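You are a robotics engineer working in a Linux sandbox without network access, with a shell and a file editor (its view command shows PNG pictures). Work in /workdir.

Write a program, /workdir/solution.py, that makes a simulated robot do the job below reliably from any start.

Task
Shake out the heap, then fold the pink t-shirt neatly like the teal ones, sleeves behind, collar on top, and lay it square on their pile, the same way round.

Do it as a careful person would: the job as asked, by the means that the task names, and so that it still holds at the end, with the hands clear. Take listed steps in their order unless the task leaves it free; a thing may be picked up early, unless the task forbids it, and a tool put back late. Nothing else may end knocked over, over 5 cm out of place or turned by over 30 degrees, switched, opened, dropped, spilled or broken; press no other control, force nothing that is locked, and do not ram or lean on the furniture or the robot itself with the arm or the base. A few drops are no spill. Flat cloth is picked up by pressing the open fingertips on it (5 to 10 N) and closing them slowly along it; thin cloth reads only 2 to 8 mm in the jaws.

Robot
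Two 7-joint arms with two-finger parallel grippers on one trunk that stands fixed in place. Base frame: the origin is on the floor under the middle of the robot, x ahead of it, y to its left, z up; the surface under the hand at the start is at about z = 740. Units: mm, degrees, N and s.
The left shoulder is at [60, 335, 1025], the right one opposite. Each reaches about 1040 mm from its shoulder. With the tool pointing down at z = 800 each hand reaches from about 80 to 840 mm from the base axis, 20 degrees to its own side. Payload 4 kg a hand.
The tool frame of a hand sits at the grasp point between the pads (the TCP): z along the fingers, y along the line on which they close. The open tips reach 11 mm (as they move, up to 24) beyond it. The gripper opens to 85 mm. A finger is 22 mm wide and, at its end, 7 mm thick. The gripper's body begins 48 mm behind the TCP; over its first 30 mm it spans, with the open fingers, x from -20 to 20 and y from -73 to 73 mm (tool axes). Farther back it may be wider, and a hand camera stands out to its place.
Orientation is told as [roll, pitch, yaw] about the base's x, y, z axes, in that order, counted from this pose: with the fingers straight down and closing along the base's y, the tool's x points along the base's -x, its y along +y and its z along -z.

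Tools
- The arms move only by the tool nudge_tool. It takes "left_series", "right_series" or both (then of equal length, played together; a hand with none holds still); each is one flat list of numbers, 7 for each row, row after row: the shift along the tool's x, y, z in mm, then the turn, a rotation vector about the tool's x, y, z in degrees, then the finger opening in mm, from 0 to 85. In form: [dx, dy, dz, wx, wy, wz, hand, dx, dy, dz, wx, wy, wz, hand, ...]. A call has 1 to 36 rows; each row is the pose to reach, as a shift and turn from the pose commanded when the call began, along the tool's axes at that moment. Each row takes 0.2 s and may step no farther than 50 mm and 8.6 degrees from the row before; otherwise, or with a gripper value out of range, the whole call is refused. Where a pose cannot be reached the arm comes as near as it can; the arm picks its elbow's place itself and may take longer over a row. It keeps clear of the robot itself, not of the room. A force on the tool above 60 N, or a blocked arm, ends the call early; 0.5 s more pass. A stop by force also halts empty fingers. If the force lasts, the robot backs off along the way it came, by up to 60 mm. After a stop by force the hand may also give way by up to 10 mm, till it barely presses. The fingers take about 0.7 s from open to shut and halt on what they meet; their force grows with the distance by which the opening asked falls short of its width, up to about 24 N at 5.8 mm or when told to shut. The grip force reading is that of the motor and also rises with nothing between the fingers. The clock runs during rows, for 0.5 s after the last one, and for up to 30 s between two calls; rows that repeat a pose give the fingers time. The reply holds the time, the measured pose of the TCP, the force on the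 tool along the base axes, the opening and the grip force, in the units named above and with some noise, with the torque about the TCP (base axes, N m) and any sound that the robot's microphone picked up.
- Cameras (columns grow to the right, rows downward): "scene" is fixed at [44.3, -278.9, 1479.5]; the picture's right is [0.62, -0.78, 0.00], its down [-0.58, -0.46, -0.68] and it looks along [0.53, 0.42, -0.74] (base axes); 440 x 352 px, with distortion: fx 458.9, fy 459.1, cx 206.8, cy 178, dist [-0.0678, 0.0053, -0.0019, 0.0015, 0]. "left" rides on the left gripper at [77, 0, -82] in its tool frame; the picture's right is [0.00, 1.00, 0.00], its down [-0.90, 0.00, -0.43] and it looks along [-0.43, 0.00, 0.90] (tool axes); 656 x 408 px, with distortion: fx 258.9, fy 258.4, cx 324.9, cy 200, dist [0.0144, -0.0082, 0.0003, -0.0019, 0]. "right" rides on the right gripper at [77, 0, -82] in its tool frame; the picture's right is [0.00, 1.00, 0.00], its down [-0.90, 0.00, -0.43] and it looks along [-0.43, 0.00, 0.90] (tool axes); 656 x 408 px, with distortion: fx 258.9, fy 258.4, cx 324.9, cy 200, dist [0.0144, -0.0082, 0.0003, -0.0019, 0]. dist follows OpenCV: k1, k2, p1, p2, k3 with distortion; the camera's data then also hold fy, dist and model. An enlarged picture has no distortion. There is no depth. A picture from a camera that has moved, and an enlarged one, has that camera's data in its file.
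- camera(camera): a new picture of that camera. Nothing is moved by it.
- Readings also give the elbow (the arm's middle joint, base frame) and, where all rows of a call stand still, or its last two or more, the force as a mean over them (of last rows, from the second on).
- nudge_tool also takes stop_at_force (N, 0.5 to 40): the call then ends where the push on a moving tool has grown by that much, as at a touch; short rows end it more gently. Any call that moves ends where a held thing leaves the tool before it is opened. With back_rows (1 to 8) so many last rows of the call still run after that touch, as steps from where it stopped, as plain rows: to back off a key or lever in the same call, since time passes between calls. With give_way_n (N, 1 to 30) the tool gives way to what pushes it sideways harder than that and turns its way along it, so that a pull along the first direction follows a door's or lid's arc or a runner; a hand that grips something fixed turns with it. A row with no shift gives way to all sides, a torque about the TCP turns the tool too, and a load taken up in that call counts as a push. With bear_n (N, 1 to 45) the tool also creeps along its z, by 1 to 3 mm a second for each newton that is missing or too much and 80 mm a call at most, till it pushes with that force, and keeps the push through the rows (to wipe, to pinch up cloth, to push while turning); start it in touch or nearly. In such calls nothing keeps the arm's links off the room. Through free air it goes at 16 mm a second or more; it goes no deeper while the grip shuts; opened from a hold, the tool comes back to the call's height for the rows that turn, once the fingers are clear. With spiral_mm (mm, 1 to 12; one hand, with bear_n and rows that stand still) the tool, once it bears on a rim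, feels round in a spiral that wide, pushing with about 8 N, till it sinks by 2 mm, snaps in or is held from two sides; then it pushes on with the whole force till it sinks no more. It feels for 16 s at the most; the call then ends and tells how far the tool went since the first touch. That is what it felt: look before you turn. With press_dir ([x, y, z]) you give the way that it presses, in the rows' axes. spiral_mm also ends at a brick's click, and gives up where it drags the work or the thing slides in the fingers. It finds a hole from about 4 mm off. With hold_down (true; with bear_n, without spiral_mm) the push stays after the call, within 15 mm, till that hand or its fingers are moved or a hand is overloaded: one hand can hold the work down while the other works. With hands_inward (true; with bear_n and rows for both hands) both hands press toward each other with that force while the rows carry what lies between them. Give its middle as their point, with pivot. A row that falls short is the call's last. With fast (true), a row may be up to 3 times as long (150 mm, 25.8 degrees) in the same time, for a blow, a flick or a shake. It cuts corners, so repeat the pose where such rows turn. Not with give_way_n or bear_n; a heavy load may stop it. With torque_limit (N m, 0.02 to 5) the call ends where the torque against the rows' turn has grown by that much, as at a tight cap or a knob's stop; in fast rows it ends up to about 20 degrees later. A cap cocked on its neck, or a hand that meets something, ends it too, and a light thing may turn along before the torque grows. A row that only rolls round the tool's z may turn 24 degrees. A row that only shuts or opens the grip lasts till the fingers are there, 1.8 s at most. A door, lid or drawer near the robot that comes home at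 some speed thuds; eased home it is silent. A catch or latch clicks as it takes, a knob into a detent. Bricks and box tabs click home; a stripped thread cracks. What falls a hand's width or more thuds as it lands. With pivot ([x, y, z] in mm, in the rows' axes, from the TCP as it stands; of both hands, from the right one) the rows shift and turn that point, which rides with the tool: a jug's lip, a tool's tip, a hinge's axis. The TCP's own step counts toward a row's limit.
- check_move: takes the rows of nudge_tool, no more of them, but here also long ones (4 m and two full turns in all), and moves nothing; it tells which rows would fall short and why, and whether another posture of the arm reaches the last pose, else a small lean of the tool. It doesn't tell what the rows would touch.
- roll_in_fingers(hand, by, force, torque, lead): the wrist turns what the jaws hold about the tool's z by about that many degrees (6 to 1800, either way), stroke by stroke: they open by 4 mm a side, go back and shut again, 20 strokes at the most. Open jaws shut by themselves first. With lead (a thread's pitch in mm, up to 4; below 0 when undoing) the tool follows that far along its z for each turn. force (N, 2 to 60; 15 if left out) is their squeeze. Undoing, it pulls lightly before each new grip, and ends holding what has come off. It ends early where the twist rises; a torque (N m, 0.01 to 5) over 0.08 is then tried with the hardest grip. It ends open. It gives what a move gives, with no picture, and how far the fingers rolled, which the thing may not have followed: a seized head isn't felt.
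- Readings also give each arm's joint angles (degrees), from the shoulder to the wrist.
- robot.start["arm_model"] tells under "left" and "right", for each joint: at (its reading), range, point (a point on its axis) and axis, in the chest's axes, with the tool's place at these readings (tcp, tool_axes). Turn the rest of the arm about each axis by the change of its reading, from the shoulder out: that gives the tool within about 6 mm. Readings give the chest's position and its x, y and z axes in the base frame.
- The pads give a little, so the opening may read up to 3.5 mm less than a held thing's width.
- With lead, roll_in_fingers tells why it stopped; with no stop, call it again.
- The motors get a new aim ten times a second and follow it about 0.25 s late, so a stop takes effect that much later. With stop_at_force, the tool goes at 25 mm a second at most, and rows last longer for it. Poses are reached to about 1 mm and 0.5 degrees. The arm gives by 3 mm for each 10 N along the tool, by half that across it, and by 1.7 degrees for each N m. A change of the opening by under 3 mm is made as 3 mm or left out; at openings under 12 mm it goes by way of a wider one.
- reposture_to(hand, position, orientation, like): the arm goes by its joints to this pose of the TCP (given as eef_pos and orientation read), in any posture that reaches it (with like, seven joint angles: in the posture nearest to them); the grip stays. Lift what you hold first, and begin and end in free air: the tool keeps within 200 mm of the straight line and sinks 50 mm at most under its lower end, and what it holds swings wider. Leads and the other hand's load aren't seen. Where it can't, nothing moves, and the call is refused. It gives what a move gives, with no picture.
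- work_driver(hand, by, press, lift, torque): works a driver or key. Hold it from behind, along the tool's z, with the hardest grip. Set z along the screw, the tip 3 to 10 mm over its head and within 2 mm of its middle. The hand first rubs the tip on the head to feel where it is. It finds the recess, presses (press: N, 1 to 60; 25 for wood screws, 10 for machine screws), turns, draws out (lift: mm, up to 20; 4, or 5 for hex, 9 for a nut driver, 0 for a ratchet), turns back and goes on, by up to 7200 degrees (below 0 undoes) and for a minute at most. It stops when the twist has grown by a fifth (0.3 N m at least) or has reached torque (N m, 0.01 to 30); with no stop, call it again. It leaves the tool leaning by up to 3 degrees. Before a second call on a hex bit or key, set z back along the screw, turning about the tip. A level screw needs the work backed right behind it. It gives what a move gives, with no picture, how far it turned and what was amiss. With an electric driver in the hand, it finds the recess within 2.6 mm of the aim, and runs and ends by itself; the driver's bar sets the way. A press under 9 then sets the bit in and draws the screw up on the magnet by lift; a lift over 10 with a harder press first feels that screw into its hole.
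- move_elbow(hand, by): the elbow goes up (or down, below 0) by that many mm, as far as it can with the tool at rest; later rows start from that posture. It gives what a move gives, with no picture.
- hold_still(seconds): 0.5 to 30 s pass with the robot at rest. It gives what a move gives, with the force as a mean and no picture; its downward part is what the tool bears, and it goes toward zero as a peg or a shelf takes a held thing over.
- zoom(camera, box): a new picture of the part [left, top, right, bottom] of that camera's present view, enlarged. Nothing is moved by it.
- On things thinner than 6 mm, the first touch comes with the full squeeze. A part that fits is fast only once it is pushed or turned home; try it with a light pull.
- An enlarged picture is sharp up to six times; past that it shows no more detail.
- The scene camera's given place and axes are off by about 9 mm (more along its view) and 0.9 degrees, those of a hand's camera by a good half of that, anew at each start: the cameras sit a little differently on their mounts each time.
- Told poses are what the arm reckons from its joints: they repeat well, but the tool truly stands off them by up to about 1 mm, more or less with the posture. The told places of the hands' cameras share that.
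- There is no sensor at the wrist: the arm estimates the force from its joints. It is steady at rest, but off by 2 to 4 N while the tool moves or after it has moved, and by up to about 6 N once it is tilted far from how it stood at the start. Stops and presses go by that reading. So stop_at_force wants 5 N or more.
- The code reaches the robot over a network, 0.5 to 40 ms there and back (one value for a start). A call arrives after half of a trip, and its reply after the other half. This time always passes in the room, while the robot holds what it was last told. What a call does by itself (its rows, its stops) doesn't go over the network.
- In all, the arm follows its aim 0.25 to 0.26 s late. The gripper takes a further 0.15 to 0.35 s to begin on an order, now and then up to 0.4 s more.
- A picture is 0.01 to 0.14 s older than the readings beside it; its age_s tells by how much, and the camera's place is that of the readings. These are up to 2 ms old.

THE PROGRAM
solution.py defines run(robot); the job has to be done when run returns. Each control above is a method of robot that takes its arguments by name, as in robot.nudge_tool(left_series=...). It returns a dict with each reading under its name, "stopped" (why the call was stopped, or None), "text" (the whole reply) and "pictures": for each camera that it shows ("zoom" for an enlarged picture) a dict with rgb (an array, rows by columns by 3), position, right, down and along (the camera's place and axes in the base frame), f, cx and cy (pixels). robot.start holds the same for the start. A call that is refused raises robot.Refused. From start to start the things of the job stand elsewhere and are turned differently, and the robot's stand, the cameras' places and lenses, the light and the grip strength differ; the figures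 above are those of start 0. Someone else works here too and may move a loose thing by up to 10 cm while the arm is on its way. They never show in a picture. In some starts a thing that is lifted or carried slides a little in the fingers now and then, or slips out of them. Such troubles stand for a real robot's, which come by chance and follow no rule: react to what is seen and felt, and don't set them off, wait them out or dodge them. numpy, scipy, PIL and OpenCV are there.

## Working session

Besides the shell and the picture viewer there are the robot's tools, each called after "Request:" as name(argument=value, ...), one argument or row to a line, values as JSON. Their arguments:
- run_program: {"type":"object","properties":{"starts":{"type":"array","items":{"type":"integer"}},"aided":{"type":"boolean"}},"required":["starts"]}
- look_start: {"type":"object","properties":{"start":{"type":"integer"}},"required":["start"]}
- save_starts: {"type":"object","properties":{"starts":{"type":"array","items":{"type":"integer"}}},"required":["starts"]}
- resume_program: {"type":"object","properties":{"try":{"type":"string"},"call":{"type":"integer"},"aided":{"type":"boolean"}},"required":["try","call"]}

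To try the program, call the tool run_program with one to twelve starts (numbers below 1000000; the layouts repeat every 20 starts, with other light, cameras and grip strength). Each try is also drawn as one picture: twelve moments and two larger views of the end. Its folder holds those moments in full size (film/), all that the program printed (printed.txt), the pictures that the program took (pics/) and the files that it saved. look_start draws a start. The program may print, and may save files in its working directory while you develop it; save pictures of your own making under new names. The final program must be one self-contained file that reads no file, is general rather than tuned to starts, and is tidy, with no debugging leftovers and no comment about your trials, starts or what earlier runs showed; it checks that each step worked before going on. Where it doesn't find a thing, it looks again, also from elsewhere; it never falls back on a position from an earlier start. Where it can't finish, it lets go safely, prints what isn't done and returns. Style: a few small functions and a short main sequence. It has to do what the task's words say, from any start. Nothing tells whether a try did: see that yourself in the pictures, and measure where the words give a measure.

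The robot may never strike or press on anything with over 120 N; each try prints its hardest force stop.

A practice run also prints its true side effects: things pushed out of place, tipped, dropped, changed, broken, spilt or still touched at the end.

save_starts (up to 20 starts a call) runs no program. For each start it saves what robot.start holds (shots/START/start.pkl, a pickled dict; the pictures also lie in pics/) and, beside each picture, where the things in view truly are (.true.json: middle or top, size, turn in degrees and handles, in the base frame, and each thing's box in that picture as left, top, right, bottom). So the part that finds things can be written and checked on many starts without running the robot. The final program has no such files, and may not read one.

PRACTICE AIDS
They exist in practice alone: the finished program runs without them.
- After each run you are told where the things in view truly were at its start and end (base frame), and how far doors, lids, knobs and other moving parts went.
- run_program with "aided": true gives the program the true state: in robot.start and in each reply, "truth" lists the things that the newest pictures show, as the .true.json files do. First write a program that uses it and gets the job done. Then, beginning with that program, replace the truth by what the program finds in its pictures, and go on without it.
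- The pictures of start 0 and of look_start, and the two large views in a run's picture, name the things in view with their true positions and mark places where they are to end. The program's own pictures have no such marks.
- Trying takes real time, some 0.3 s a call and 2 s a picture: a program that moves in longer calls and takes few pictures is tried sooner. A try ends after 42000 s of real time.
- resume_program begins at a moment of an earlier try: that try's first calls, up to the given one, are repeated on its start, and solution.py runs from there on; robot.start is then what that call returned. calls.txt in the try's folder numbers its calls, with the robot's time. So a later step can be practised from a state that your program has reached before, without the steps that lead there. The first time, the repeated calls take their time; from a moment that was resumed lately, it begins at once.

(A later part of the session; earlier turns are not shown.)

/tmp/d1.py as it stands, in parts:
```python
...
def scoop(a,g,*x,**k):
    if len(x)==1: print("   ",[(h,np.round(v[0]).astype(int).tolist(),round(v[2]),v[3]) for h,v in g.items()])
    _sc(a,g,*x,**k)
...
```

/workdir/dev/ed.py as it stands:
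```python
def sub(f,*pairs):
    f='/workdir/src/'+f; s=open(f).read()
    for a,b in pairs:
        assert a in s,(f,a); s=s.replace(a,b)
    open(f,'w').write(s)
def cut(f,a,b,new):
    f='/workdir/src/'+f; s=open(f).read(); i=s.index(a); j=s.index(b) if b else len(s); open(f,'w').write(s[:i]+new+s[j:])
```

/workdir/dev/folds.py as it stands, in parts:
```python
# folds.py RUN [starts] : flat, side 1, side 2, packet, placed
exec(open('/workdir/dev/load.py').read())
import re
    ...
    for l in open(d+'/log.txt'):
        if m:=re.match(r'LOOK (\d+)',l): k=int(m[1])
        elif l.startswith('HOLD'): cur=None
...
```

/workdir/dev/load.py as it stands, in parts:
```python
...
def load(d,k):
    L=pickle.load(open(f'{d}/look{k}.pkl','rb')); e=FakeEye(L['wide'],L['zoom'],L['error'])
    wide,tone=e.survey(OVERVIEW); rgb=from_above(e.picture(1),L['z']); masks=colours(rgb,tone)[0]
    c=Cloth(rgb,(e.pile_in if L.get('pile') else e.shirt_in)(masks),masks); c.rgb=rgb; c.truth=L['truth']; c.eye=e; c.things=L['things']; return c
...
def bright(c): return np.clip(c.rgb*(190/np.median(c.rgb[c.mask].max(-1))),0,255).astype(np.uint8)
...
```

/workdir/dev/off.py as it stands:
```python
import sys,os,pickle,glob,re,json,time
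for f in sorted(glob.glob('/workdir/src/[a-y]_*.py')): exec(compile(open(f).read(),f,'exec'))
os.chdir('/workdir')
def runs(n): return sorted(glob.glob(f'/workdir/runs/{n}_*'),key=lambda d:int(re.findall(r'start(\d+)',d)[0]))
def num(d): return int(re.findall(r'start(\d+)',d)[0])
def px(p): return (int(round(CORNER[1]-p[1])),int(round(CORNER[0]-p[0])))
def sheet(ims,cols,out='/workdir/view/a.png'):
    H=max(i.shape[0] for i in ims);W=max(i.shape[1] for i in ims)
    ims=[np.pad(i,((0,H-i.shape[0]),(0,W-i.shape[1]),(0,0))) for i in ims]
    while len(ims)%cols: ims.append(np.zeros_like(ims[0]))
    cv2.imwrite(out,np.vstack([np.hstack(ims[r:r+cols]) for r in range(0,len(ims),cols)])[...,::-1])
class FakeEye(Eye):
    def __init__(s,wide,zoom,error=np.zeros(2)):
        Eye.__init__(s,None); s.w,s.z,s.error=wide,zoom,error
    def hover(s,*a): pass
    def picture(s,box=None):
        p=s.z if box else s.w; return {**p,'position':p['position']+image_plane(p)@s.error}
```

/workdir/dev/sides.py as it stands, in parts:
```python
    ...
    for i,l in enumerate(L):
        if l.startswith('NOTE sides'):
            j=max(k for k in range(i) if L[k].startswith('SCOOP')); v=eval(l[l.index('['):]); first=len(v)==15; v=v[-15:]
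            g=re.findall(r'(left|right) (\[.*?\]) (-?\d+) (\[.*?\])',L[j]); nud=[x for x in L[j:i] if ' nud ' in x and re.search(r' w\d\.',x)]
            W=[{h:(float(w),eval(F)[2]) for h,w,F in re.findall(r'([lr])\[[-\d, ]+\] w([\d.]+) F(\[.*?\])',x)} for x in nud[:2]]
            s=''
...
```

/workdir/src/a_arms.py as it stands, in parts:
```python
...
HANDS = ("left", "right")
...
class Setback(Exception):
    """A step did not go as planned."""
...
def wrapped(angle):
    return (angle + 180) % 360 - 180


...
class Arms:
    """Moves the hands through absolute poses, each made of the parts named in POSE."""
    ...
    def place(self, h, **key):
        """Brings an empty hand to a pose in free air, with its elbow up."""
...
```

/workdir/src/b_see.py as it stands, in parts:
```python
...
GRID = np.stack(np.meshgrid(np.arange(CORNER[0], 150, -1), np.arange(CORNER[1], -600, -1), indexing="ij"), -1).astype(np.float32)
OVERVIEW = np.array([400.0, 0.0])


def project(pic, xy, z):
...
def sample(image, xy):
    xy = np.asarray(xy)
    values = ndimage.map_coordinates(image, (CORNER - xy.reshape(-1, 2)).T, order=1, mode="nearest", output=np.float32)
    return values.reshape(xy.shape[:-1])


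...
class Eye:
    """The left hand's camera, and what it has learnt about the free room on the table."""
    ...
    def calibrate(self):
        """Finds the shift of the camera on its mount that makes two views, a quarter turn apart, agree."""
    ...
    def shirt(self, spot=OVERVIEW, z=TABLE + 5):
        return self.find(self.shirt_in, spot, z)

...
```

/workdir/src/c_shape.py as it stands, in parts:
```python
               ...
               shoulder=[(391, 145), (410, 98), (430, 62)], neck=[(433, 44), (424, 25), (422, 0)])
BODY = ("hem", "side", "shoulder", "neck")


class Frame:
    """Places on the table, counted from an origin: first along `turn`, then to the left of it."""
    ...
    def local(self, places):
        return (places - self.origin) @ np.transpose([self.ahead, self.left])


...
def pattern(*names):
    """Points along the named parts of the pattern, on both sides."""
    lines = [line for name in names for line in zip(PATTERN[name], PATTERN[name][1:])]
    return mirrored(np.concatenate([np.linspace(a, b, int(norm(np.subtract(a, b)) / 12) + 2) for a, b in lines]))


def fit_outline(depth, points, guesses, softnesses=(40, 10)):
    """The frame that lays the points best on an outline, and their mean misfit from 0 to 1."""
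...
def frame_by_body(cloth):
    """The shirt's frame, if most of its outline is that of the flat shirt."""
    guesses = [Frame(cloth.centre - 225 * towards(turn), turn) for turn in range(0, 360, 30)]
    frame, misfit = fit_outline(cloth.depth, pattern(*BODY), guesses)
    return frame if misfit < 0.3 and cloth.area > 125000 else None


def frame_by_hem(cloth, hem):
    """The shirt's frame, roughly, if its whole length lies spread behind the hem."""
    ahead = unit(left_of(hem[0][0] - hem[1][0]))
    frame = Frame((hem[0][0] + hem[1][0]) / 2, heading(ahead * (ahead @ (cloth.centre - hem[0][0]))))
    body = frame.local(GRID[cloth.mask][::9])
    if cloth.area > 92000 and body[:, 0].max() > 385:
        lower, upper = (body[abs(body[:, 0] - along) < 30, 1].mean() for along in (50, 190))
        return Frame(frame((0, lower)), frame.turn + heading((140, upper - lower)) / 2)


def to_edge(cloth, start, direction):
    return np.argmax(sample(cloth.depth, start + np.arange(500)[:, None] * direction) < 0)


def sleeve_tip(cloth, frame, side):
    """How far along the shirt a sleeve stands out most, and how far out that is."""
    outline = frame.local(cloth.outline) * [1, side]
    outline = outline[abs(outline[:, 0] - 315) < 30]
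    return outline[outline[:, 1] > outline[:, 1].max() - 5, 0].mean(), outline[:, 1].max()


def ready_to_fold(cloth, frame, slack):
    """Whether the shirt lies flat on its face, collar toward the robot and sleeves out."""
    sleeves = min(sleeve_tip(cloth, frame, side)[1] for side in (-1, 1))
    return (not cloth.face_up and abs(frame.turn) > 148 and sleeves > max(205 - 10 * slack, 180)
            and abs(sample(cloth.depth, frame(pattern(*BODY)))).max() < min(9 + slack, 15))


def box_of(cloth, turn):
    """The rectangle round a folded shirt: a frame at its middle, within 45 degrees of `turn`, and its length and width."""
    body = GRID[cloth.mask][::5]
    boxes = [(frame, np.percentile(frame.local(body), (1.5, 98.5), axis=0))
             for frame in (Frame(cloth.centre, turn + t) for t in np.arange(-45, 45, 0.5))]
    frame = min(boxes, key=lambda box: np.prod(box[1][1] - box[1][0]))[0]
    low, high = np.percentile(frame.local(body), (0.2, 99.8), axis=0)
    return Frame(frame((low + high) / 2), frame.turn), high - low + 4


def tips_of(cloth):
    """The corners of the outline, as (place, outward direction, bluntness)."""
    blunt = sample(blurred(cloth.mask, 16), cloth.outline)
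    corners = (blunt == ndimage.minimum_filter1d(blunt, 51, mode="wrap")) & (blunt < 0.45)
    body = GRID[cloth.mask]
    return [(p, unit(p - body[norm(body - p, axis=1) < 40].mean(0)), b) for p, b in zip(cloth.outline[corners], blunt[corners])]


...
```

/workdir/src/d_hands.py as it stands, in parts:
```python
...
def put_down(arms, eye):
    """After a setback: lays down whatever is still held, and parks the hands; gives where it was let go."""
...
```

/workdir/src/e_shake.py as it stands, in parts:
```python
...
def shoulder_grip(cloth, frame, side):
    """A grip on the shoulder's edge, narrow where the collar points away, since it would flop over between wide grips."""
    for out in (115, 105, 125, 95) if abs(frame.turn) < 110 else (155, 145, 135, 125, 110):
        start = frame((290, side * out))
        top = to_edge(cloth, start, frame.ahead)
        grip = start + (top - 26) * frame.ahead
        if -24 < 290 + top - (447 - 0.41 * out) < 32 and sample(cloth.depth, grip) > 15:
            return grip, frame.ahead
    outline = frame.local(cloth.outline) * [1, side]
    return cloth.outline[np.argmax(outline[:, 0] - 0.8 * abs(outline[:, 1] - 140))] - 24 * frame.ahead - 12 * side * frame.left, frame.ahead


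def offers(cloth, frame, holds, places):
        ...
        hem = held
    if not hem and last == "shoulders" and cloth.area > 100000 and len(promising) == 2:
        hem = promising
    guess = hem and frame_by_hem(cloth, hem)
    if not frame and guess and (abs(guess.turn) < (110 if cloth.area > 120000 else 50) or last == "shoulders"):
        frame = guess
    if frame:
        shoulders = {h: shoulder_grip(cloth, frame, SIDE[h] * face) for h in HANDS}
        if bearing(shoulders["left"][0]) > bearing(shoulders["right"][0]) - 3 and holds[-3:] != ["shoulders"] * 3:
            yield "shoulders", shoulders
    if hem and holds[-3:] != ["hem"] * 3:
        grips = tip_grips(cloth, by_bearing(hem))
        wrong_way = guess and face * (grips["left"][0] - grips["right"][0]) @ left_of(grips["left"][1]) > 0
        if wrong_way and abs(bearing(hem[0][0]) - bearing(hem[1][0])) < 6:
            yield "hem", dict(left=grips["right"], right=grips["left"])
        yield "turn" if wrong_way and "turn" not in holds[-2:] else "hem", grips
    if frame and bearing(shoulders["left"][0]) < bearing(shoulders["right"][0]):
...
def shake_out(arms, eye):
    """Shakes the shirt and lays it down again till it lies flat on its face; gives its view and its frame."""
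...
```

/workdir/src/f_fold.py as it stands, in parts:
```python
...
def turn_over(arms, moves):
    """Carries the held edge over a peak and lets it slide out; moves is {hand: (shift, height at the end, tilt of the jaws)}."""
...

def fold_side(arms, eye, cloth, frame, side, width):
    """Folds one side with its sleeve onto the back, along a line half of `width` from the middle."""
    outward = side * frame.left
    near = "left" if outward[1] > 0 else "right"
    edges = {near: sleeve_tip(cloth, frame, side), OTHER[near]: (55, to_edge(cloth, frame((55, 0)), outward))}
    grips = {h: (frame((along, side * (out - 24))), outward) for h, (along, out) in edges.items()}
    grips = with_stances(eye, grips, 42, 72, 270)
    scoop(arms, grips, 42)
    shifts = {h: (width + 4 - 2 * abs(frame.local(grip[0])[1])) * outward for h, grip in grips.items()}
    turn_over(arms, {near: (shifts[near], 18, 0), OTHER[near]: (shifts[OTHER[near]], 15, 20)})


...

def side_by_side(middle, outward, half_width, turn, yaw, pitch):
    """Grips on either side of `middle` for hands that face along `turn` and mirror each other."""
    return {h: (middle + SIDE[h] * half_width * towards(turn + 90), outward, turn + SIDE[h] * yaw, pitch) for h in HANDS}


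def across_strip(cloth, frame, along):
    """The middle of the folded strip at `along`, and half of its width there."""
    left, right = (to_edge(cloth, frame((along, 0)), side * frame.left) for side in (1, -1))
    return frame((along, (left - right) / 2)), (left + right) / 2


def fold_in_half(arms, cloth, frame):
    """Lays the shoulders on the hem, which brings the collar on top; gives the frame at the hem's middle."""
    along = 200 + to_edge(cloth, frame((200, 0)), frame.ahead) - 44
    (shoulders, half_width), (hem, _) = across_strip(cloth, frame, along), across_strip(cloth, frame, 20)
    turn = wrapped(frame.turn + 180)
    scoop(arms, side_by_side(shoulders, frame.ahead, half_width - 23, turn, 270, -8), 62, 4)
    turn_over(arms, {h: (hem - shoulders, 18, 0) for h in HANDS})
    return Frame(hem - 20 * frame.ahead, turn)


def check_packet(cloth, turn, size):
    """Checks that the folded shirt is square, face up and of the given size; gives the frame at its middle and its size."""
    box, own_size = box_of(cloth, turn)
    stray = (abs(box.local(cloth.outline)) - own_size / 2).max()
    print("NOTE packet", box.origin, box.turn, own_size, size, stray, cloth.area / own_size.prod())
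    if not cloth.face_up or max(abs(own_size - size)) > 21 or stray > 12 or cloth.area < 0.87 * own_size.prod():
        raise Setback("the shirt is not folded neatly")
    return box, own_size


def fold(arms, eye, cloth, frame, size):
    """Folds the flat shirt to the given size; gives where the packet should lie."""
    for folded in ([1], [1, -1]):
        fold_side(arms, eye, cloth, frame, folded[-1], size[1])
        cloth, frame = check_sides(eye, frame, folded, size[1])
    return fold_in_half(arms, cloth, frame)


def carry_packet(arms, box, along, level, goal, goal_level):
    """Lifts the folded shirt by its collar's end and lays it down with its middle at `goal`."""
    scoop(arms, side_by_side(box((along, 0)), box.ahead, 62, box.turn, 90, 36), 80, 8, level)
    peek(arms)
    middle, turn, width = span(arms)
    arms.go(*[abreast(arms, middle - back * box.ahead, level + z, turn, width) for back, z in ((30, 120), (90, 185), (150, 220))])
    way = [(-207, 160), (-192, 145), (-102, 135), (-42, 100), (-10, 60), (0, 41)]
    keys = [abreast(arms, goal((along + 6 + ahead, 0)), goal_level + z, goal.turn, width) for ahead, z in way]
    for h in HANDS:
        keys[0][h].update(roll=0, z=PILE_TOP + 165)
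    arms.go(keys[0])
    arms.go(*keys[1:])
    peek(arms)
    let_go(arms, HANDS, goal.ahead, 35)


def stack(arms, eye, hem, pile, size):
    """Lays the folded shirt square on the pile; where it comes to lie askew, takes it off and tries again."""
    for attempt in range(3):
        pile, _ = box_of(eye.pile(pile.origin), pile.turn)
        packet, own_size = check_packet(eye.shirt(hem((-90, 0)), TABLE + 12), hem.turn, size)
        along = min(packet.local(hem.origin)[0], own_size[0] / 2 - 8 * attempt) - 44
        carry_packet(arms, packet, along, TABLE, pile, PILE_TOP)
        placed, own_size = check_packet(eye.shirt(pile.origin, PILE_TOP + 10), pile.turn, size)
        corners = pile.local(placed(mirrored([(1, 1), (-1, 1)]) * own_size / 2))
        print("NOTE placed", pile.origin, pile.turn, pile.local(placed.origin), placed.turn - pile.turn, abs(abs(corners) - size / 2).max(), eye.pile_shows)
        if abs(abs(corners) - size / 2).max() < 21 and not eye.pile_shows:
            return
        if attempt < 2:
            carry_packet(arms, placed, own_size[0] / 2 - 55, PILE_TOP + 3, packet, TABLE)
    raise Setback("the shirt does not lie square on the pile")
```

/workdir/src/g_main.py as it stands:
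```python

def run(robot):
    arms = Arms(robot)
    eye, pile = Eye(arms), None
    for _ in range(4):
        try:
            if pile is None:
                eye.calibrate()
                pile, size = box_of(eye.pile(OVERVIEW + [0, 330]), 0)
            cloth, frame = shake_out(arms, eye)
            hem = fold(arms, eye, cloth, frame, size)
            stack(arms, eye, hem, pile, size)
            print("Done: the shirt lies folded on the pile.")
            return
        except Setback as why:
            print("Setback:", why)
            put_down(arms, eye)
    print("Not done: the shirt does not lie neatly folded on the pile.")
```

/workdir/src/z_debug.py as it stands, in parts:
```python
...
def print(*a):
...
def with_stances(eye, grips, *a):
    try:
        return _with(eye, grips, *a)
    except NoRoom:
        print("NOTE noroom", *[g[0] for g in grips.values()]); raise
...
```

View /workdir/view/a.png

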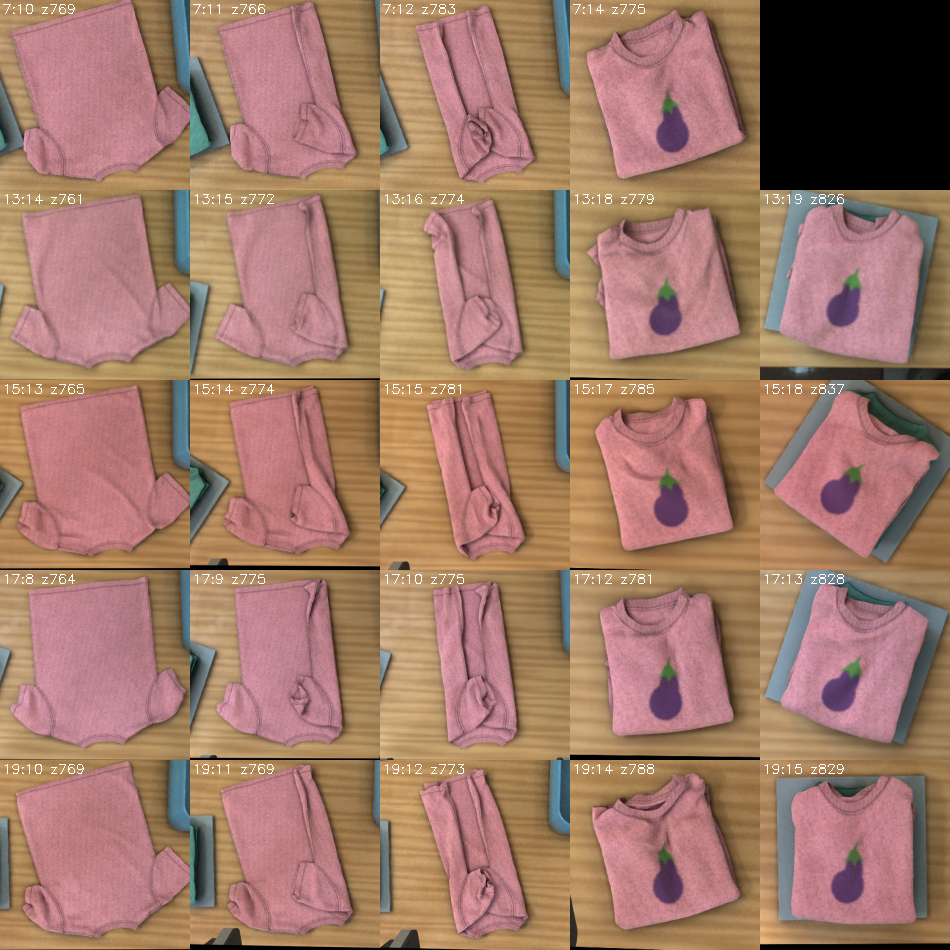

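```bash
cd /workdir; cat > dev/sh.py <<'E'
import sys,glob,re,numpy as np
for run in sys.argv[1:]:
  for d in sorted(glob.glob(f'/workdir/runs/{run}_*'),key=lambda d:int(d.split('start')[-1])):
    L=open(d+'/log.txt').read().split('\n')
    for i,l in enumerate(L):
        if l.startswith('HOLD shoulders'):
            j=max(k for k in range(i) if L[k].startswith('SCOOP')); lk=max(k for k in range(i) if L[k].startswith('LOOK'))
            nx=[k for k in range(i,len(L)) if L[k].startswith('LOOK')]
            if not nx: continue
            g=re.findall(r'(left|right) (\[.*?\]) (-?\d+) (\[.*?\])',L[j])
            if abs(int(g[0][2]))>110 or int(L[lk].split()[3])<100: continue
            nud=[x for x in L[i-1:nx[0]] if ' nud ' in x and re.search(r' w\d\.',x)]
            W=[{h:(eval(p),float(w),eval(F)[2]) for h,p,w,F in re.findall(r'([lr])(\[[-\d, ]+\]) w([\d.]+) F(\[.*?\])',x)} for x in nud]
            s=''
            for h,p,o,a in g:
                a=eval(a); s+=f" {h[0]}{eval(p)[0]},{eval(p)[1]} o{o} y{a[0]} p{a[1]} w{W[0][h[0]][1]} F{W[0][h[0]][2]} |"
            a,b=W[-1]['l'][0],W[-1]['r'][0]
            print(run,d.split('start')[-1],'look',L[lk].split()[1],s,'end turn %.0f z%d'%(np.degrees(np.arctan2(a[1]-b[1],a[0]-b[0]))-90,a[2]),L[lk].split()[3],'->',L[nx[0]].split()[3])
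E
python3 dev/sh.py 027
```

```text
027 7 look 7  l646,149 o5 y96 p0 w2.8 F6 | r683,-78 o5 y-84 p6 w2.8 F4 | end turn 15 z774 114 -> 124
027 8 look 8  l679,35 o0 y89 p6 w2.8 F6 | r677,-195 o0 y-91 p0 w4.0 F6 | end turn 12 z774 140 -> 137
027 10 look 8  l620,66 o10 y101 p0 w2.6 F12 | r664,-160 o10 y-79 p6 w3.3 F6 | end turn 9 z774 117 -> 109
027 10 look 10  l624,63 o6 y97 p0 w4.0 F9 | r653,-166 o6 y-83 p6 w4.0 F8 | end turn 9 z774 114 -> 110
027 10 look 12  l654,32 o-4 y86 p0 w4.0 F8 | r635,-198 o-4 y-94 p6 w4.0 F8 | end turn 9 z775 129 -> 116
027 11 look 6  l728,44 o-7 y93 p24 w2.4 F5 | r698,-184 o-7 y-97 p0 w2.8 F4 | end turn 3 z774 120 -> 131
027 11 look 10  l727,76 o1 y92 p24 w2.4 F5 | r735,-154 o1 y-98 p12 w2.0 F4 | end turn 3 z792 136 -> 129
027 12 look 5  l670,66 o4 y94 p0 w1.9 F5 | r678,-164 o4 y-86 p6 w1.9 F5 | end turn 12 z774 130 -> 117
027 12 look 10  l659,73 o4 y94 p0 w3.0 F4 | r671,-147 o4 y-86 p12 w2.2 F4 | end turn 12 z774 124 -> 108
027 12 look 12  l666,88 o4 y94 p0 w2.2 F5 | r682,-141 o4 y-86 p6 w2.2 F4 | end turn 12 z774 125 -> 117
027 13 look 6  l661,127 o2 y92 p0 w2.9 F7 | r660,-116 o2 y-88 p0 w2.9 F6 | end turn 9 z774 114 -> 102
027 13 look 8  l681,107 o-1 y88 p0 w2.4 F4 | r678,-123 o-1 y-92 p6 w2.4 F6 | end turn 9 z774 133 -> 126
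027 13 look 12  l692,117 o1 y92 p0 w2.9 F5 | r699,-113 o1 y-88 p6 w2.9 F6 | end turn 9 z774 146 -> 137
027 14 look 8  l701,109 o-1 y88 p6 w2.4 F3 | r691,-120 o-1 y-92 p0 w2.9 F6 | end turn 6 z775 143 -> 131
027 15 look 5  l633,86 o7 y98 p0 w4.3 F7 | r692,-99 o7 y-82 p24 w2.6 F7 | end turn 9 z774 114 -> 99
027 15 look 7  l655,44 o-4 y85 p0 w3.3 F6 | r652,-188 o-4 y-95 p6 w3.6 F6 | end turn 9 z774 104 -> 100
027 15 look 9  l656,35 o-4 y86 p0 w3.3 F4 | r642,-194 o-4 y-94 p6 w2.6 F6 | end turn 9 z774 107 -> 118
027 15 look 11  l655,74 o8 y99 p0 w3.6 F4 | r690,-153 o8 y-81 p6 w3.6 F7 | end turn 9 z774 129 -> 133
027 16 look 5  l666,109 o0 y89 p0 w2.7 F6 | r656,-131 o0 y-91 p0 w3.0 F7 | end turn -0 z774 117 -> 108
027 16 look 7  l693,103 o-1 y89 p0 w2.7 F5 | r687,-127 o-1 y-91 p6 w3.0 F2 | end turn 0 z774 148 -> 142
027 16 look 16  l405,169 o45 y135 p0 w2.3 F10 | r568,6 o45 y-45 p6 w3.4 F7 | end turn 0 z775 103 -> 135
027 17 look 5  l658,-45 o-65 y25 p-12 w2.8 F7 | r449,-141 o-65 y-155 p18 w3.2 F9 | end turn 6 z774 113 -> 129
027 18 look 8  l673,-117 o-73 y-4 p-18 w2.7 F6 | r451,-179 o-73 y-164 p18 w2.4 F7 | end turn 9 z774 140 -> 129
027 19 look 6  l692,28 o-4 y85 p18 w2.6 F5 | r674,-219 o-4 y-95 p0 w3.5 F7 | end turn 15 z774 124 -> 119
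027 19 look 8  l672,38 o3 y94 p0 w2.6 F5 | r686,-191 o3 y-86 p6 w3.5 F5 | end turn 15 z775 141 -> 133
```

```bash
cd /workdir; python3 - <<'E'
import cv2,numpy as np
ims=[]
for s,k in ((10,12),(12,5),(13,8),(10,13),(12,6),(13,9)):
    im=cv2.imread(f'runs/027_start{s}/look{k}.png')[130:610,340:900]
    cv2.putText(im,f'{s}:{k}',(2,14),0,.55,(255,255,255),1); ims.append(cv2.resize(im,None,fx=.8,fy=.8,interpolation=cv2.INTER_AREA))
cv2.imwrite('view/a.png',np.vstack([np.hstack(ims[:3]),np.hstack(ims[3:])]))
E
grep -n "LOOK 5" -A22 runs/027_start12/log.txt | cut -c1-200
```

```text
69:LOOK 5 area 130 motif 2292 open 0.83 [[307, 42, 745], [314, -196, 742], [669, -237, 748], [637, 101, 741], [697, -66, 743]] [[304, 83], [324, -228], [665, -248], [653, 101]] 782.00
70-SCOOP left [670, 66] 4 [94, 0] right [678, -164] 4 [-86, 6]
71-  #70 rep t172+6.2 real3  l[470, 430, 1040] w85.1 F[-1, 1, 0] e360 q7=14
72-  #71 rep t177+5.1 real3  r[701, -164, 930] w24.1 F[0, 0, 0] e-271 q7=82
73-  #72 rep t181+4.0 real3  l[692, 68, 930] w85.1 F[1, 1, 0] e203 q7=62
74-  #73 nud t183+1.3 real1  l[693, 68, 865] w46.2 F[0, 2, 0] e197 q7=62 r[702, -164, 865] w45.9 F[0, 1, -2] e-265 q7=83
75-  #74 nud t185+2.8 real47  l[673, 67, 767] w1.9 F[4, 0, 5] e186 q7=61 r[681, -166, 767] w1.9 F[3, 1, 5] e-268 q7=85
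76-HOLD shoulders
77-  #75 nud t188+2.4 real39  l[520, 93, 1200] w1.9 F[3, 2, 1] e345 q7=18 r[520, -132, 1200] w1.9 F[2, 1, -1] e-353 q7=39
78-  #76 nud t190+2.0 real40  l[519, 96, 1200] w1.9 F[5, 2, 3] e346 q7=17 r[520, -135, 1200] w1.9 F[-1, 0, -2] e-354 q7=40
79-WIDTH x 240.61
80-  #77 nud t192+2.7 real44  l[795, 95, 1196] w1.9 F[5, 2, 2] e214 q7=34 r[845, -139, 1196] w1.9 F[1, 1, -2] e-308 q7=88
81-  #78 nud t196+3.4 real57  l[336, -3, 774] w1.9 F[-1, 0, 2] e183 q7=12 r[386, -238, 774] w1.9 F[2, 1, 0] e-361 q7=95
82-  #79 nud t198+2.4 real28  l[302, -10, 863] w24.1 F[1, 1, 1] e231 q7=12 r[352, -245, 864] w24.1 F[2, 0, -1] e-367 q7=97
83-  #80 nud t199+1.0 real1  r[352, -280, 960] w24.1 F[0, 1, -2] e-356 q7=107
84-  #81 nud t200+0.9 real1  l[302, 62, 959] w24.1 F[0, 1, 0] e315 q7=29
85-  #82 rep t203+3.0 real2  l[470, 430, 1040] w24.1 F[1, 1, -1] e359 q7=14
86-  #83 rep t210+7.1 real4  r[470, -290, 1040] w24.1 F[1, 1, -1] e-326 q7=-5
87-  #84 rep t215+5.1 real4  l[359, 0, 1245] w24.1 F[2, 1, 1] e266 q7=-57
88-  #85 nud t217+1.3 real1  l[359, 0, 1245] w85.1 F[2, 1, 1] e266 q7=-57
89-LOOK 6 area 117 motif 0 open 0.75 [[659, 70, 741], [744, -161, 747], [517, -216, 741], [388, 40, 741], [425, -146, 758]] [[364, 48], [383, -233], [741, -186], [686, 97]] 791.00
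90-SCOOP left [670, 83] 11 [101, 0] right [724, -182] 11 [-69, -6]
91-  #88 rep t223+6.1 real3  l[470, 430, 1039] w85.1 F[1, 1, 0] e362 q7=14
```

View /workdir/view/a.png

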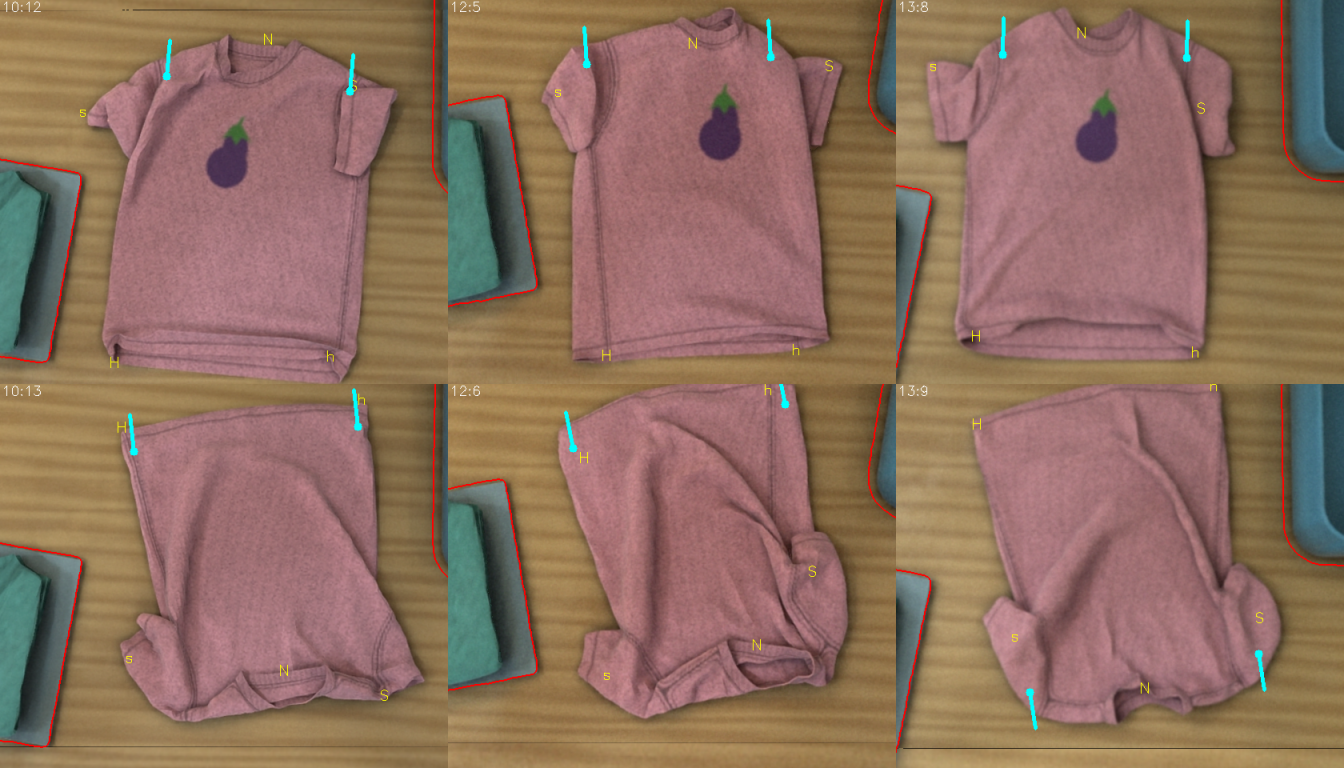

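```bash
cd /workdir; cat > dev/cr.py <<'E'
exec(open('/workdir/dev/load.py').read())
import re
rows=[]
for run in sys.argv[1:]:
  for d in runs(run):
    L=open(d+'/log.txt').read().split('\n'); ks=[]; k=0
    for i,l in enumerate(L):
        if m:=re.match(r'LOOK (\d+)',l): k=int(m[1])
        if l.startswith('NOTE sides'):
            v=eval(l[l.index('['):]); first=len(v)==15; v=v[-15:]
            c=load(d,k-1)
            if first: f=frame_by_body(c)
            else:
                pts=pattern(*BODY); pts=pts[pts[:,1]<78]; f,_=fit_outline(c.depth,pts,[f])
            side=1 if first else -1
            al,out=sleeve_tip(c,f,side); o=f.local(c.outline)*[1,side]; far=o[:,1].max(); fa=o[o[:,1].argmax(),0]
            sl=(f.local(GRID[c.mask])*[1,side])[:,1]; area=(sl>170).sum()
            j=max(q for q in range(i) if L[q].startswith('SCOOP')); nud=[x for x in L[j:i] if ' nud ' in x and re.search(r' w\d\.',x)]
            W={h:float(w) for h,w in re.findall(r'([lr])\[[-\d, ]+\] w([\d.]+)',nud[0])}; n='r' if first else 'l'; o_='l' if first else 'r'
            print(run,num(d),k,'R' if first else 'L','sleeve %.0f,%.0f far %.0f,%.0f area %.1f w%.1f'%(al,out,fa,far,area/1000,W[n]),'| hem edge %d w%.1f |'%(to_edge(c,f((55,0)),side*f.left),W[o_]),v[0:5:2],v[10::2])
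E
python3 dev/cr.py 026 027 2>&1 | tail -40
```

```text
026 5 16 R sleeve 327,256 far 329,256 area 8.0 w2.0 | hem edge 164 w2.6 | [93, 93, 94] [91, 89, 85]
026 5 17 L sleeve 305,221 far 297,221 area 5.2 w2.6 | hem edge 162 w3.3 | [77, 81, 81] [87, 92, 97]
026 6 14 R sleeve 333,240 far 332,240 area 6.0 w2.0 | hem edge 158 w2.7 | [91, 94, 98] [96, 95, 93]
026 6 15 L sleeve 321,241 far 326,241 area 5.9 w2.7 | hem edge 163 w4.1 | [99, 98, 96] [93, 94, 94]
027 7 11 R sleeve 330,245 far 329,245 area 6.6 w2.8 | hem edge 164 w2.4 | [100, 101, 100] [93, 96, 100]
027 7 12 L sleeve 319,217 far 326,217 area 4.9 w3.2 | hem edge 163 w2.4 | [105, 106, 106] [102, 106, 106]
027 8 11 R sleeve 298,209 far 289,209 area 2.7 w2.8 | hem edge 164 w2.4 | [100, 98, 100] [114, 115, 115]
027 8 12 L sleeve 335,244 far 338,244 area 6.5 w3.6 | hem edge 163 w2.4 | [110, 109, 109] [99, 101, 103]
027 13 15 R sleeve 332,244 far 331,244 area 6.5 w1.9 | hem edge 159 w2.4 | [92, 95, 96] [92, 92, 92]
027 13 16 L sleeve 317,248 far 320,248 area 6.6 w2.4 | hem edge 163 w2.9 | [95, 87, 89] [93, 93, 94]
027 14 11 R sleeve 321,235 far 318,235 area 4.9 w2.4 | hem edge 161 w2.4 | [99, 101, 101] [96, 95, 94]
027 14 12 L sleeve 300,234 far 301,234 area 5.2 w2.4 | hem edge 163 w2.4 | [104, 101, 97] [100, 101, 97]
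027 15 14 R sleeve 329,242 far 327,242 area 6.2 w2.3 | hem edge 160 w3.6 | [76, 78, 79] [74, 80, 89]
027 15 15 L sleeve 315,232 far 313,232 area 5.4 w2.6 | hem edge 162 w2.3 | [96, 96, 96] [90, 92, 92]
027 16 9 R sleeve 311,236 far 308,236 area 4.8 w1.5 | hem edge 159 w2.3 | [97, 99, 100] [99, 97, 96]
027 16 10 L sleeve 310,210 far 282,211 area 4.7 w1.9 | hem edge 161 w1.9 | [102, 103, 104] [97, 95, 93]
027 16 19 R sleeve 327,242 far 325,242 area 6.0 w2.3 | hem edge 161 w2.7 | [73, 77, 79] [76, 82, 96]
027 16 20 L sleeve 315,204 far 283,204 area 3.8 w2.7 | hem edge 163 w2.3 | [95, 93, 91] [96, 98, 97]
027 17 9 R sleeve 310,231 far 307,231 area 5.5 w3.2 | hem edge 160 w3.6 | [85, 85, 87] [91, 92, 91]
027 17 10 L sleeve 315,236 far 320,236 area 5.7 w2.8 | hem edge 162 w2.4 | [97, 98, 98] [91, 91, 92]
027 18 12 R sleeve 302,231 far 301,231 area 4.9 w2.4 | hem edge 165 w2.4 | [100, 103, 107] [111, 112, 105]
027 18 13 L sleeve 317,240 far 317,240 area 6.1 w2.4 | hem edge 159 w3.6 | [91, 94, 96] [95, 91, 98]
027 19 11 R sleeve 333,242 far 333,242 area 6.3 w2.9 | hem edge 158 w3.2 | [86, 92, 95] [93, 92, 90]
027 19 12 L sleeve 309,224 far 308,224 area 4.9 w2.9 | hem edge 163 w2.6 | [103, 99, 97] [90, 97, 101]
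```

```bash
cd /workdir; cat > dev/fl.py <<'E'
exec(open('/workdir/dev/load.py').read())
ims=[]
for spec in sys.argv[2:]:
    s,k0,k=map(int,spec.split(':')); d=f'/workdir/runs/{sys.argv[1]}_start{s}'
    f=frame_by_body(load(d,k0)); c=load(d,k)
    A,Lt=np.meshgrid(np.arange(460,-25,-1.),np.arange(190,-190,-1.),indexing='ij')
    xy=f(np.stack([A,Lt],-1)); b=bright(c)
    im=np.stack([sample(b[...,i].astype(np.float32),xy) for i in range(3)],-1).astype(np.uint8).copy()
    for l in (-162,-96,-30,0,30,96,162): im[::6,190-l]=(255,255,0)
    im[460,::6]=(255,255,0)
    cv2.putText(im,spec,(2,13),0,.45,(255,255,255),1); ims.append(cv2.resize(im,None,fx=.8,fy=.8,interpolation=cv2.INTER_AREA))
sheet(ims,4)
E
python3 dev/fl.py 027 15:13:14 16:18:19 7:10:11 18:11:12 15:13:15 16:18:20 7:10:12 18:11:13
```

```text
(no output)
```

View /workdir/view/a.png

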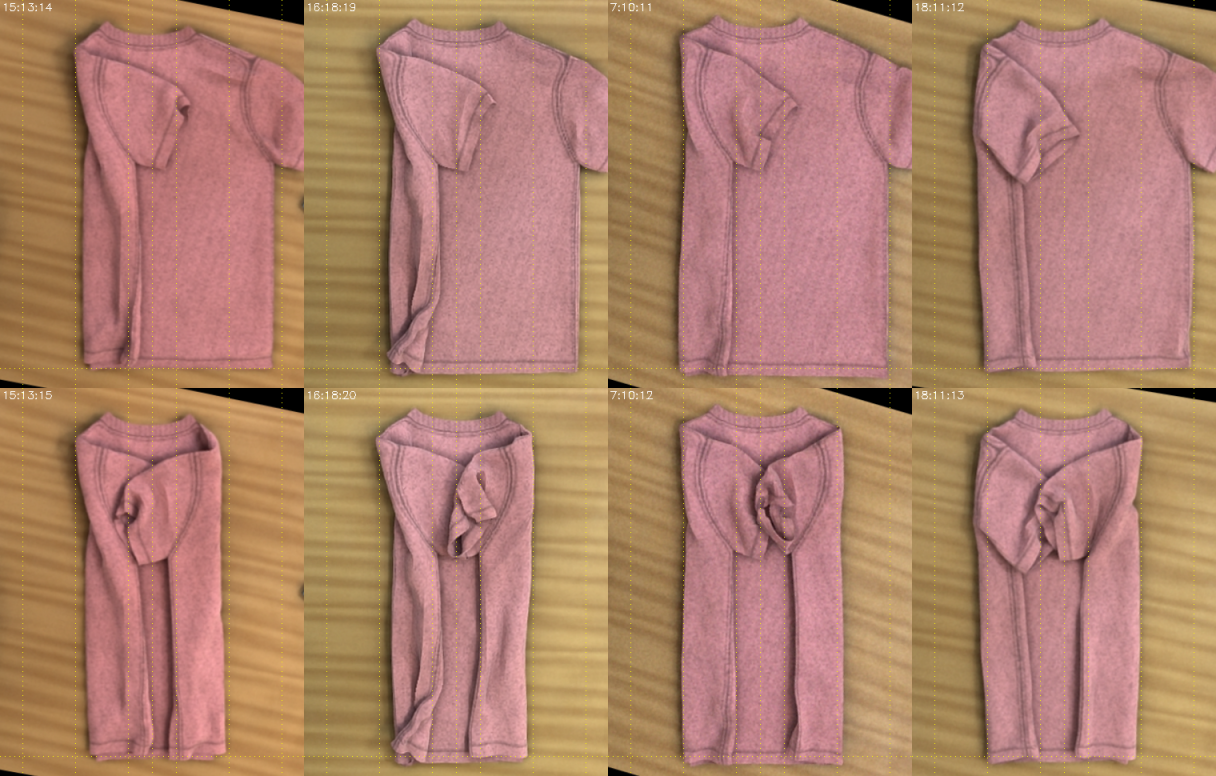

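```bash
cd /workdir; cp -r src /tmp/src_027; cat dev/ed.py; python3 - <<'E'
exec(open('/workdir/dev/ed.py').read())
sub('c_shape.py',
('''def frame_by_hem(cloth, hem):
    """The shirt's frame, roughly, if its whole length lies spread behind the hem."""''','''def frame_by_hem(cloth, hem, length):
    """The shirt's frame, roughly, if at least that length of it lies spread behind the hem."""'''),
("body[:, 0].max() > 385","body[:, 0].max() > length"),
('''BODY = ("hem", "side", "shoulder", "neck")
''','''BODY = ("hem", "side", "shoulder", "neck")
SLEEVE_TIP = np.array([328, 245])
'''),
('''    return outline[outline[:, 1] > outline[:, 1].max() - 5, 0].mean(), outline[:, 1].max()
''','''    return np.array([outline[outline[:, 1] > outline[:, 1].max() - 5, 0].mean(), outline[:, 1].max()])
'''),
('''    sleeves = min(sleeve_tip(cloth, frame, side)[1] for side in (-1, 1))
    return (not cloth.face_up and abs(frame.turn) > 148 and sleeves > max(205 - 10 * slack, 180)
''','''    droop = max(norm(sleeve_tip(cloth, frame, side) - SLEEVE_TIP) for side in (-1, 1))
    return (not cloth.face_up and abs(frame.turn) > 148 and droop < min(22 + 5 * slack, 60)
'''),
("return Frame(frame((low + high) / 2), frame.turn), high - low + 4","return Frame(frame((low + high) / 2), frame.turn), high - low"),
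('''def tips_of(cloth):''','''def sticking_out(cloth, box, size):
    """How far any part stands out from the sides or from the fold of a folded shirt."""
    along, left = box.local(cloth.outline).T
    edges = [side * left[(side * left > size[1] / 4) & (abs(along) < size[0] / 2 - 15)] for side in (-1, 1)]
    edges.append(-along[(along < -size[0] / 4) & (abs(left) < size[1] / 2 - 15)])
    return max(edge.max() - np.median(edge) for edge in edges)


def tips_of(cloth):'''))
sub('e_shake.py',
("(115, 105, 125, 95) if abs(frame.turn) < 110 else (155, 145, 135, 125, 110)","(102, 112, 122, 95) if abs(frame.turn) < 110 else (180, 168, 155, 145, 135, 125, 110)"),
("(top - 26) * frame.ahead","(top - 23) * frame.ahead"),
("sample(cloth.depth, grip) > 15","sample(cloth.depth, grip) > 14"),
("frame_by_hem(cloth, hem)\n","frame_by_hem(cloth, hem, 355 if last == \"shoulders\" else 385)\n"),
('holds[-3:] != ["shoulders"] * 3','holds[-4:] != ["shoulders"] * 4'),
)
cut('f_fold.py','def fold_side(','def side_by_side(','''def fold_side(arms, eye, cloth, frame, side, crease, height):
    """Folds one side with its sleeve onto the back; crease is its distance from the middle, at the hem and at the sleeve."""
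    outward, tip = side * frame.left, sleeve_tip(cloth, frame, side)
    near, far = HANDS if outward[1] > 0 else HANDS[::-1]
    edges = {far: (55, to_edge(cloth, frame((55, 0)), outward) - 20), near: (tip[0], tip[1] - 24)}
    grips = with_stances(eye, {h: (frame((along, side * out)), outward) for h, (along, out) in edges.items()}, 42, 72, 270)
    scoop(arms, grips, 42)
    slack = {far: 12, near: norm(tip - SLEEVE_TIP) / 2}
    shifts = {h: (2 * (aim - abs(frame.local(grips[h][0])[1])) - slack[h]) * outward for h, aim in zip((far, near), crease)}
    turn_over(arms, {near: (shifts[near], height, 0), far: (shifts[far], 15, 20)})


def check_sides(eye, frame, folded, width, slack):
    """Looks at the shirt again and checks the creases; gives its view, its frame and the last crease's place."""
    cloth, points = eye.shirt(frame((300, 0))), pattern(*BODY)
    points = points[np.all([side * points[:, 1] < width / 2 - 15 for side in folded], axis=0)]
    frame, misfit = fit_outline(cloth.depth, points, [frame])
    edges = np.array([[to_edge(cloth, frame((along, 0)), side * frame.left) for along in range(30, 390, 25)] for side in folded])
    print("NOTE sides", misfit, edges.ravel())
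    if misfit > 0.45 or abs(edges - width / 2 + 4).max() > 22 + slack:
        raise Setback("a side did not fold straight")
    return cloth, frame, np.array([edges[-1, :5].mean(), edges[-1, -6:].mean()])


''')
cut('f_fold.py','def fold_in_half(','def carry_packet(','''def fold_in_half(arms, cloth, frame):
    """Lays the shoulders on the hem, which brings the collar on top; gives the frame at the hem's middle."""
    along = 200 + to_edge(cloth, frame((200, 0)), frame.ahead) - 44
    (shoulders, half_width), (hem, _) = across_strip(cloth, frame, along), across_strip(cloth, frame, 30)
    turn = wrapped(frame.turn + 180)
    scoop(arms, side_by_side(shoulders, frame.ahead, half_width - 23, turn, 270, -8), 62, 4)
    turn_over(arms, {h: (hem - 22 * frame.ahead - shoulders, 18, 0) for h in HANDS})
    return Frame(hem - 30 * frame.ahead, turn)


def check_packet(cloth, turn, size, leeway):
    """Checks that the folded shirt is square, face up and of the given size; gives the frame at its middle and its size."""
    box, own_size = box_of(cloth, turn)
    print("NOTE packet", box.origin, box.turn, own_size, size, sticking_out(cloth, box, own_size), cloth.area / own_size.prod())
    if (not cloth.face_up or any(abs(own_size - size) > leeway) or cloth.area < 0.89 * own_size.prod()
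            or sticking_out(cloth, box, own_size) > 0.65 * np.min(leeway)):
        raise Setback("the shirt is not folded neatly")
    return box, own_size


def fold(arms, eye, cloth, frame, size, slack):
    """Folds the flat shirt to the given size, the second side making up for the first; gives the frame at the hem."""
    crease = aim = np.full(2, size[1] / 2)
    for folded, height in (([1], 18), ([1, -1], 24)):
        fold_side(arms, eye, cloth, frame, folded[-1], aim + 0.6 * (aim - crease), height)
        cloth, frame, crease = check_sides(eye, frame, folded, size[1], slack)
    return fold_in_half(arms, cloth, frame)


''')
sub('f_fold.py',("90, 36), 80, 8, level)","90, 36), 84, 8, level)"),("along + 6 + ahead","along + 10 + ahead"),
("def stack(arms, eye, hem, pile, size):","def stack(arms, eye, hem, pile, size, slack):"),
("hem.turn, size)\n","hem.turn, size, np.add((28, 19), slack))\n"),
("own_size[0] / 2 - 8 * attempt) - 44","own_size[0] / 2 - 30 - 8 * attempt) - 42"),
("pile.turn, size)\n","pile.turn, size, 19 + slack)\n"),
("size / 2).max() < 21 and","size / 2).max() < 20 + slack and"),
("own_size[0] / 2 - 55","own_size[0] / 2 - 78"))
open('/workdir/src/g_main.py','w').write('''

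def run(robot):
    arms = Arms(robot)
    eye, pile = Eye(arms), None
    for slack in (0, 0, 1, 2, 4):
        try:
            if pile is None:
                eye.calibrate()
                pile, size = box_of(eye.pile(OVERVIEW + [0, 330]), 0)
                size += SHADED_RIM
            cloth, frame = shake_out(arms, eye)
            hem = fold(arms, eye, cloth, frame, size, slack)
            stack(arms, eye, hem, pile, size, slack)
            print("Done: the shirt lies folded on the pile.")
            return
        except Setback as why:
            print("Setback:", why)
            put_down(arms, eye)
    print("Not done: the shirt does not lie neatly folded on the pile.")
''')
sub('b_see.py',("OVERVIEW = np.array([400.0, 0.0])\n","OVERVIEW = np.array([400.0, 0.0])\nSHADED_RIM = (11, 8)  # of the teal shirts' length and width, too dark for their colour mask\n"))
E
cat dev/d1.py; cat dev/d2.py; cat dev/st.py; cat dev/mk.sh
```

```text
def sub(f,*pairs):
    f='/workdir/src/'+f; s=open(f).read()
    for a,b in pairs:
        assert a in s,(f,a); s=s.replace(a,b)
    open(f,'w').write(s)
def cut(f,a,b,new):
    f='/workdir/src/'+f; s=open(f).read(); i=s.index(a); j=s.index(b) if b else len(s); open(f,'w').write(s[:i]+new+s[j:])
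exec(open('/workdir/dev/dry.py').read())
exec(open('/workdir/dev/layouts.py').read().split("if __name__")[0])
import time
_sc=scoop
def scoop(a,g,*x,**k):
    if len(x)==1: print("   ",[(h,np.round(v[0]).astype(int).tolist(),round(v[2]),v[3]) for h,v in g.items()])
    _sc(a,g,*x,**k)
def setup(f):
    r=Dry([f]); a=Arms(r); e=Eye(a); e.error=r.L['error']; return r,a,e,e.shirt()
for d,k in (('018_start13',7),('018_start13',6),('018_start5',7),('018_start14',7),('018_start14',6),('018_start5',6)):
    r,a,e,c=setup(f'runs/{d}/look{k}.pkl'); f=frame_by_body(c)
    print(d,k,f.origin.round(),round(f.turn),[ready_to_fold(c,f,s) for s in range(5)])
    for side in (1,-1):
        try:
            t0=time.time(); fold_side(a,e,c,f,side,185); print('  ok',round(time.time()-t0,1))
        except Setback as w: print('  ',side,w)
    fold_in_half(a,c,f)
for s,T in L.items():
    P=T['teal1']
    carry_packet(a,Frame((640,-30),0),40,TABLE,Frame(P['centre'][:2],wrapped(P['yaw']+90)),PILE_TOP)
exec(open('/workdir/dev/dry.py').read())
import time
class Out(Exception): pass
_t=take_hold
def take_hold(*a):
    t0=time.time(); h=_t(*a); print(h[:2]+('(%.0fs)'%(time.time()-t0) if time.time()-t0>3 else ''),end=' '); return h
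_pl=pluck
def pluck(*a): print('PLUCK',end=' '); _pl(*a)
_f=Eye.find
def find(s,*a):
    if not s.arms.robot.files: raise Out
    return _f(s,*a)
Eye.find=find
_n=Dry.nudge_tool
Dry.nudge_tool=lambda s,bear_n=None,**k:_n(s,**k)
for d in runs(sys.argv[1]):
    fs=[f'{d}/look{k}.pkl' for k in range(1,40) if os.path.exists(f'{d}/look{k}.pkl')]
    fs=[f for f in fs if not pickle.load(open(f,'rb')).get('pile')]
    r=Dry(fs); a=Arms(r); e=Eye(a); e.error=r.L['error']; print(num(d),end=': ')
    try: shake_out(a,e); print('FLAT')
    except Out: print()
import sys,glob,re
for d in sorted(glob.glob(f'/workdir/runs/{sys.argv[1]}_*'),key=lambda d:int(d.split('start')[-1])):
    out=[]
    for l in open(d+'/log.txt'):
        l=l.strip()
        if m:=re.match(r'LOOK (\d+) area (\d+) motif (\d+)(?: open ([\d.]+))?',l): out.append(f"|{m[1]}:{m[2]}{'u' if int(m[3])>300 else ''}")
        elif l.startswith('HOLD'): out.append(l[5:7])
        elif l.startswith('WIDTH'): out.append(str(int(float(l.split()[-1]))))
        elif l.startswith('NOTE sides'): v=eval(l[l.index('['):]); out.append(f'S{min(v)}-{max(v)}')
        elif l.startswith('NOTE packet'): v=re.findall(r'\[.*?\]',l); out.append('P'+v[1].replace(', ','x')[1:-1]+','+','.join(l.split()[-2:]))
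        elif l.startswith('NOTE placed'): out.append('@'+l[l.rindex('['):].replace(', ',','))
        elif l.startswith('NOTE noroom'): out.append('nr') if out[-1]!='nr' else 0
        elif l.startswith('NOTE'): out.append(l[5:11])
        elif l.startswith(('While','Setback','Done','Not done')) or 'Error' in l: out.append('<'+re.sub(r'While (shaking out|letting go): |Setback: |stopped in |the ','',l)[:60]+'>')
    print(d.split('start')[-1]+':',' '.join(out))
cd /workdir; cat src/[a-z]_*.py > solution.py; python3 -m py_compile solution.py
```

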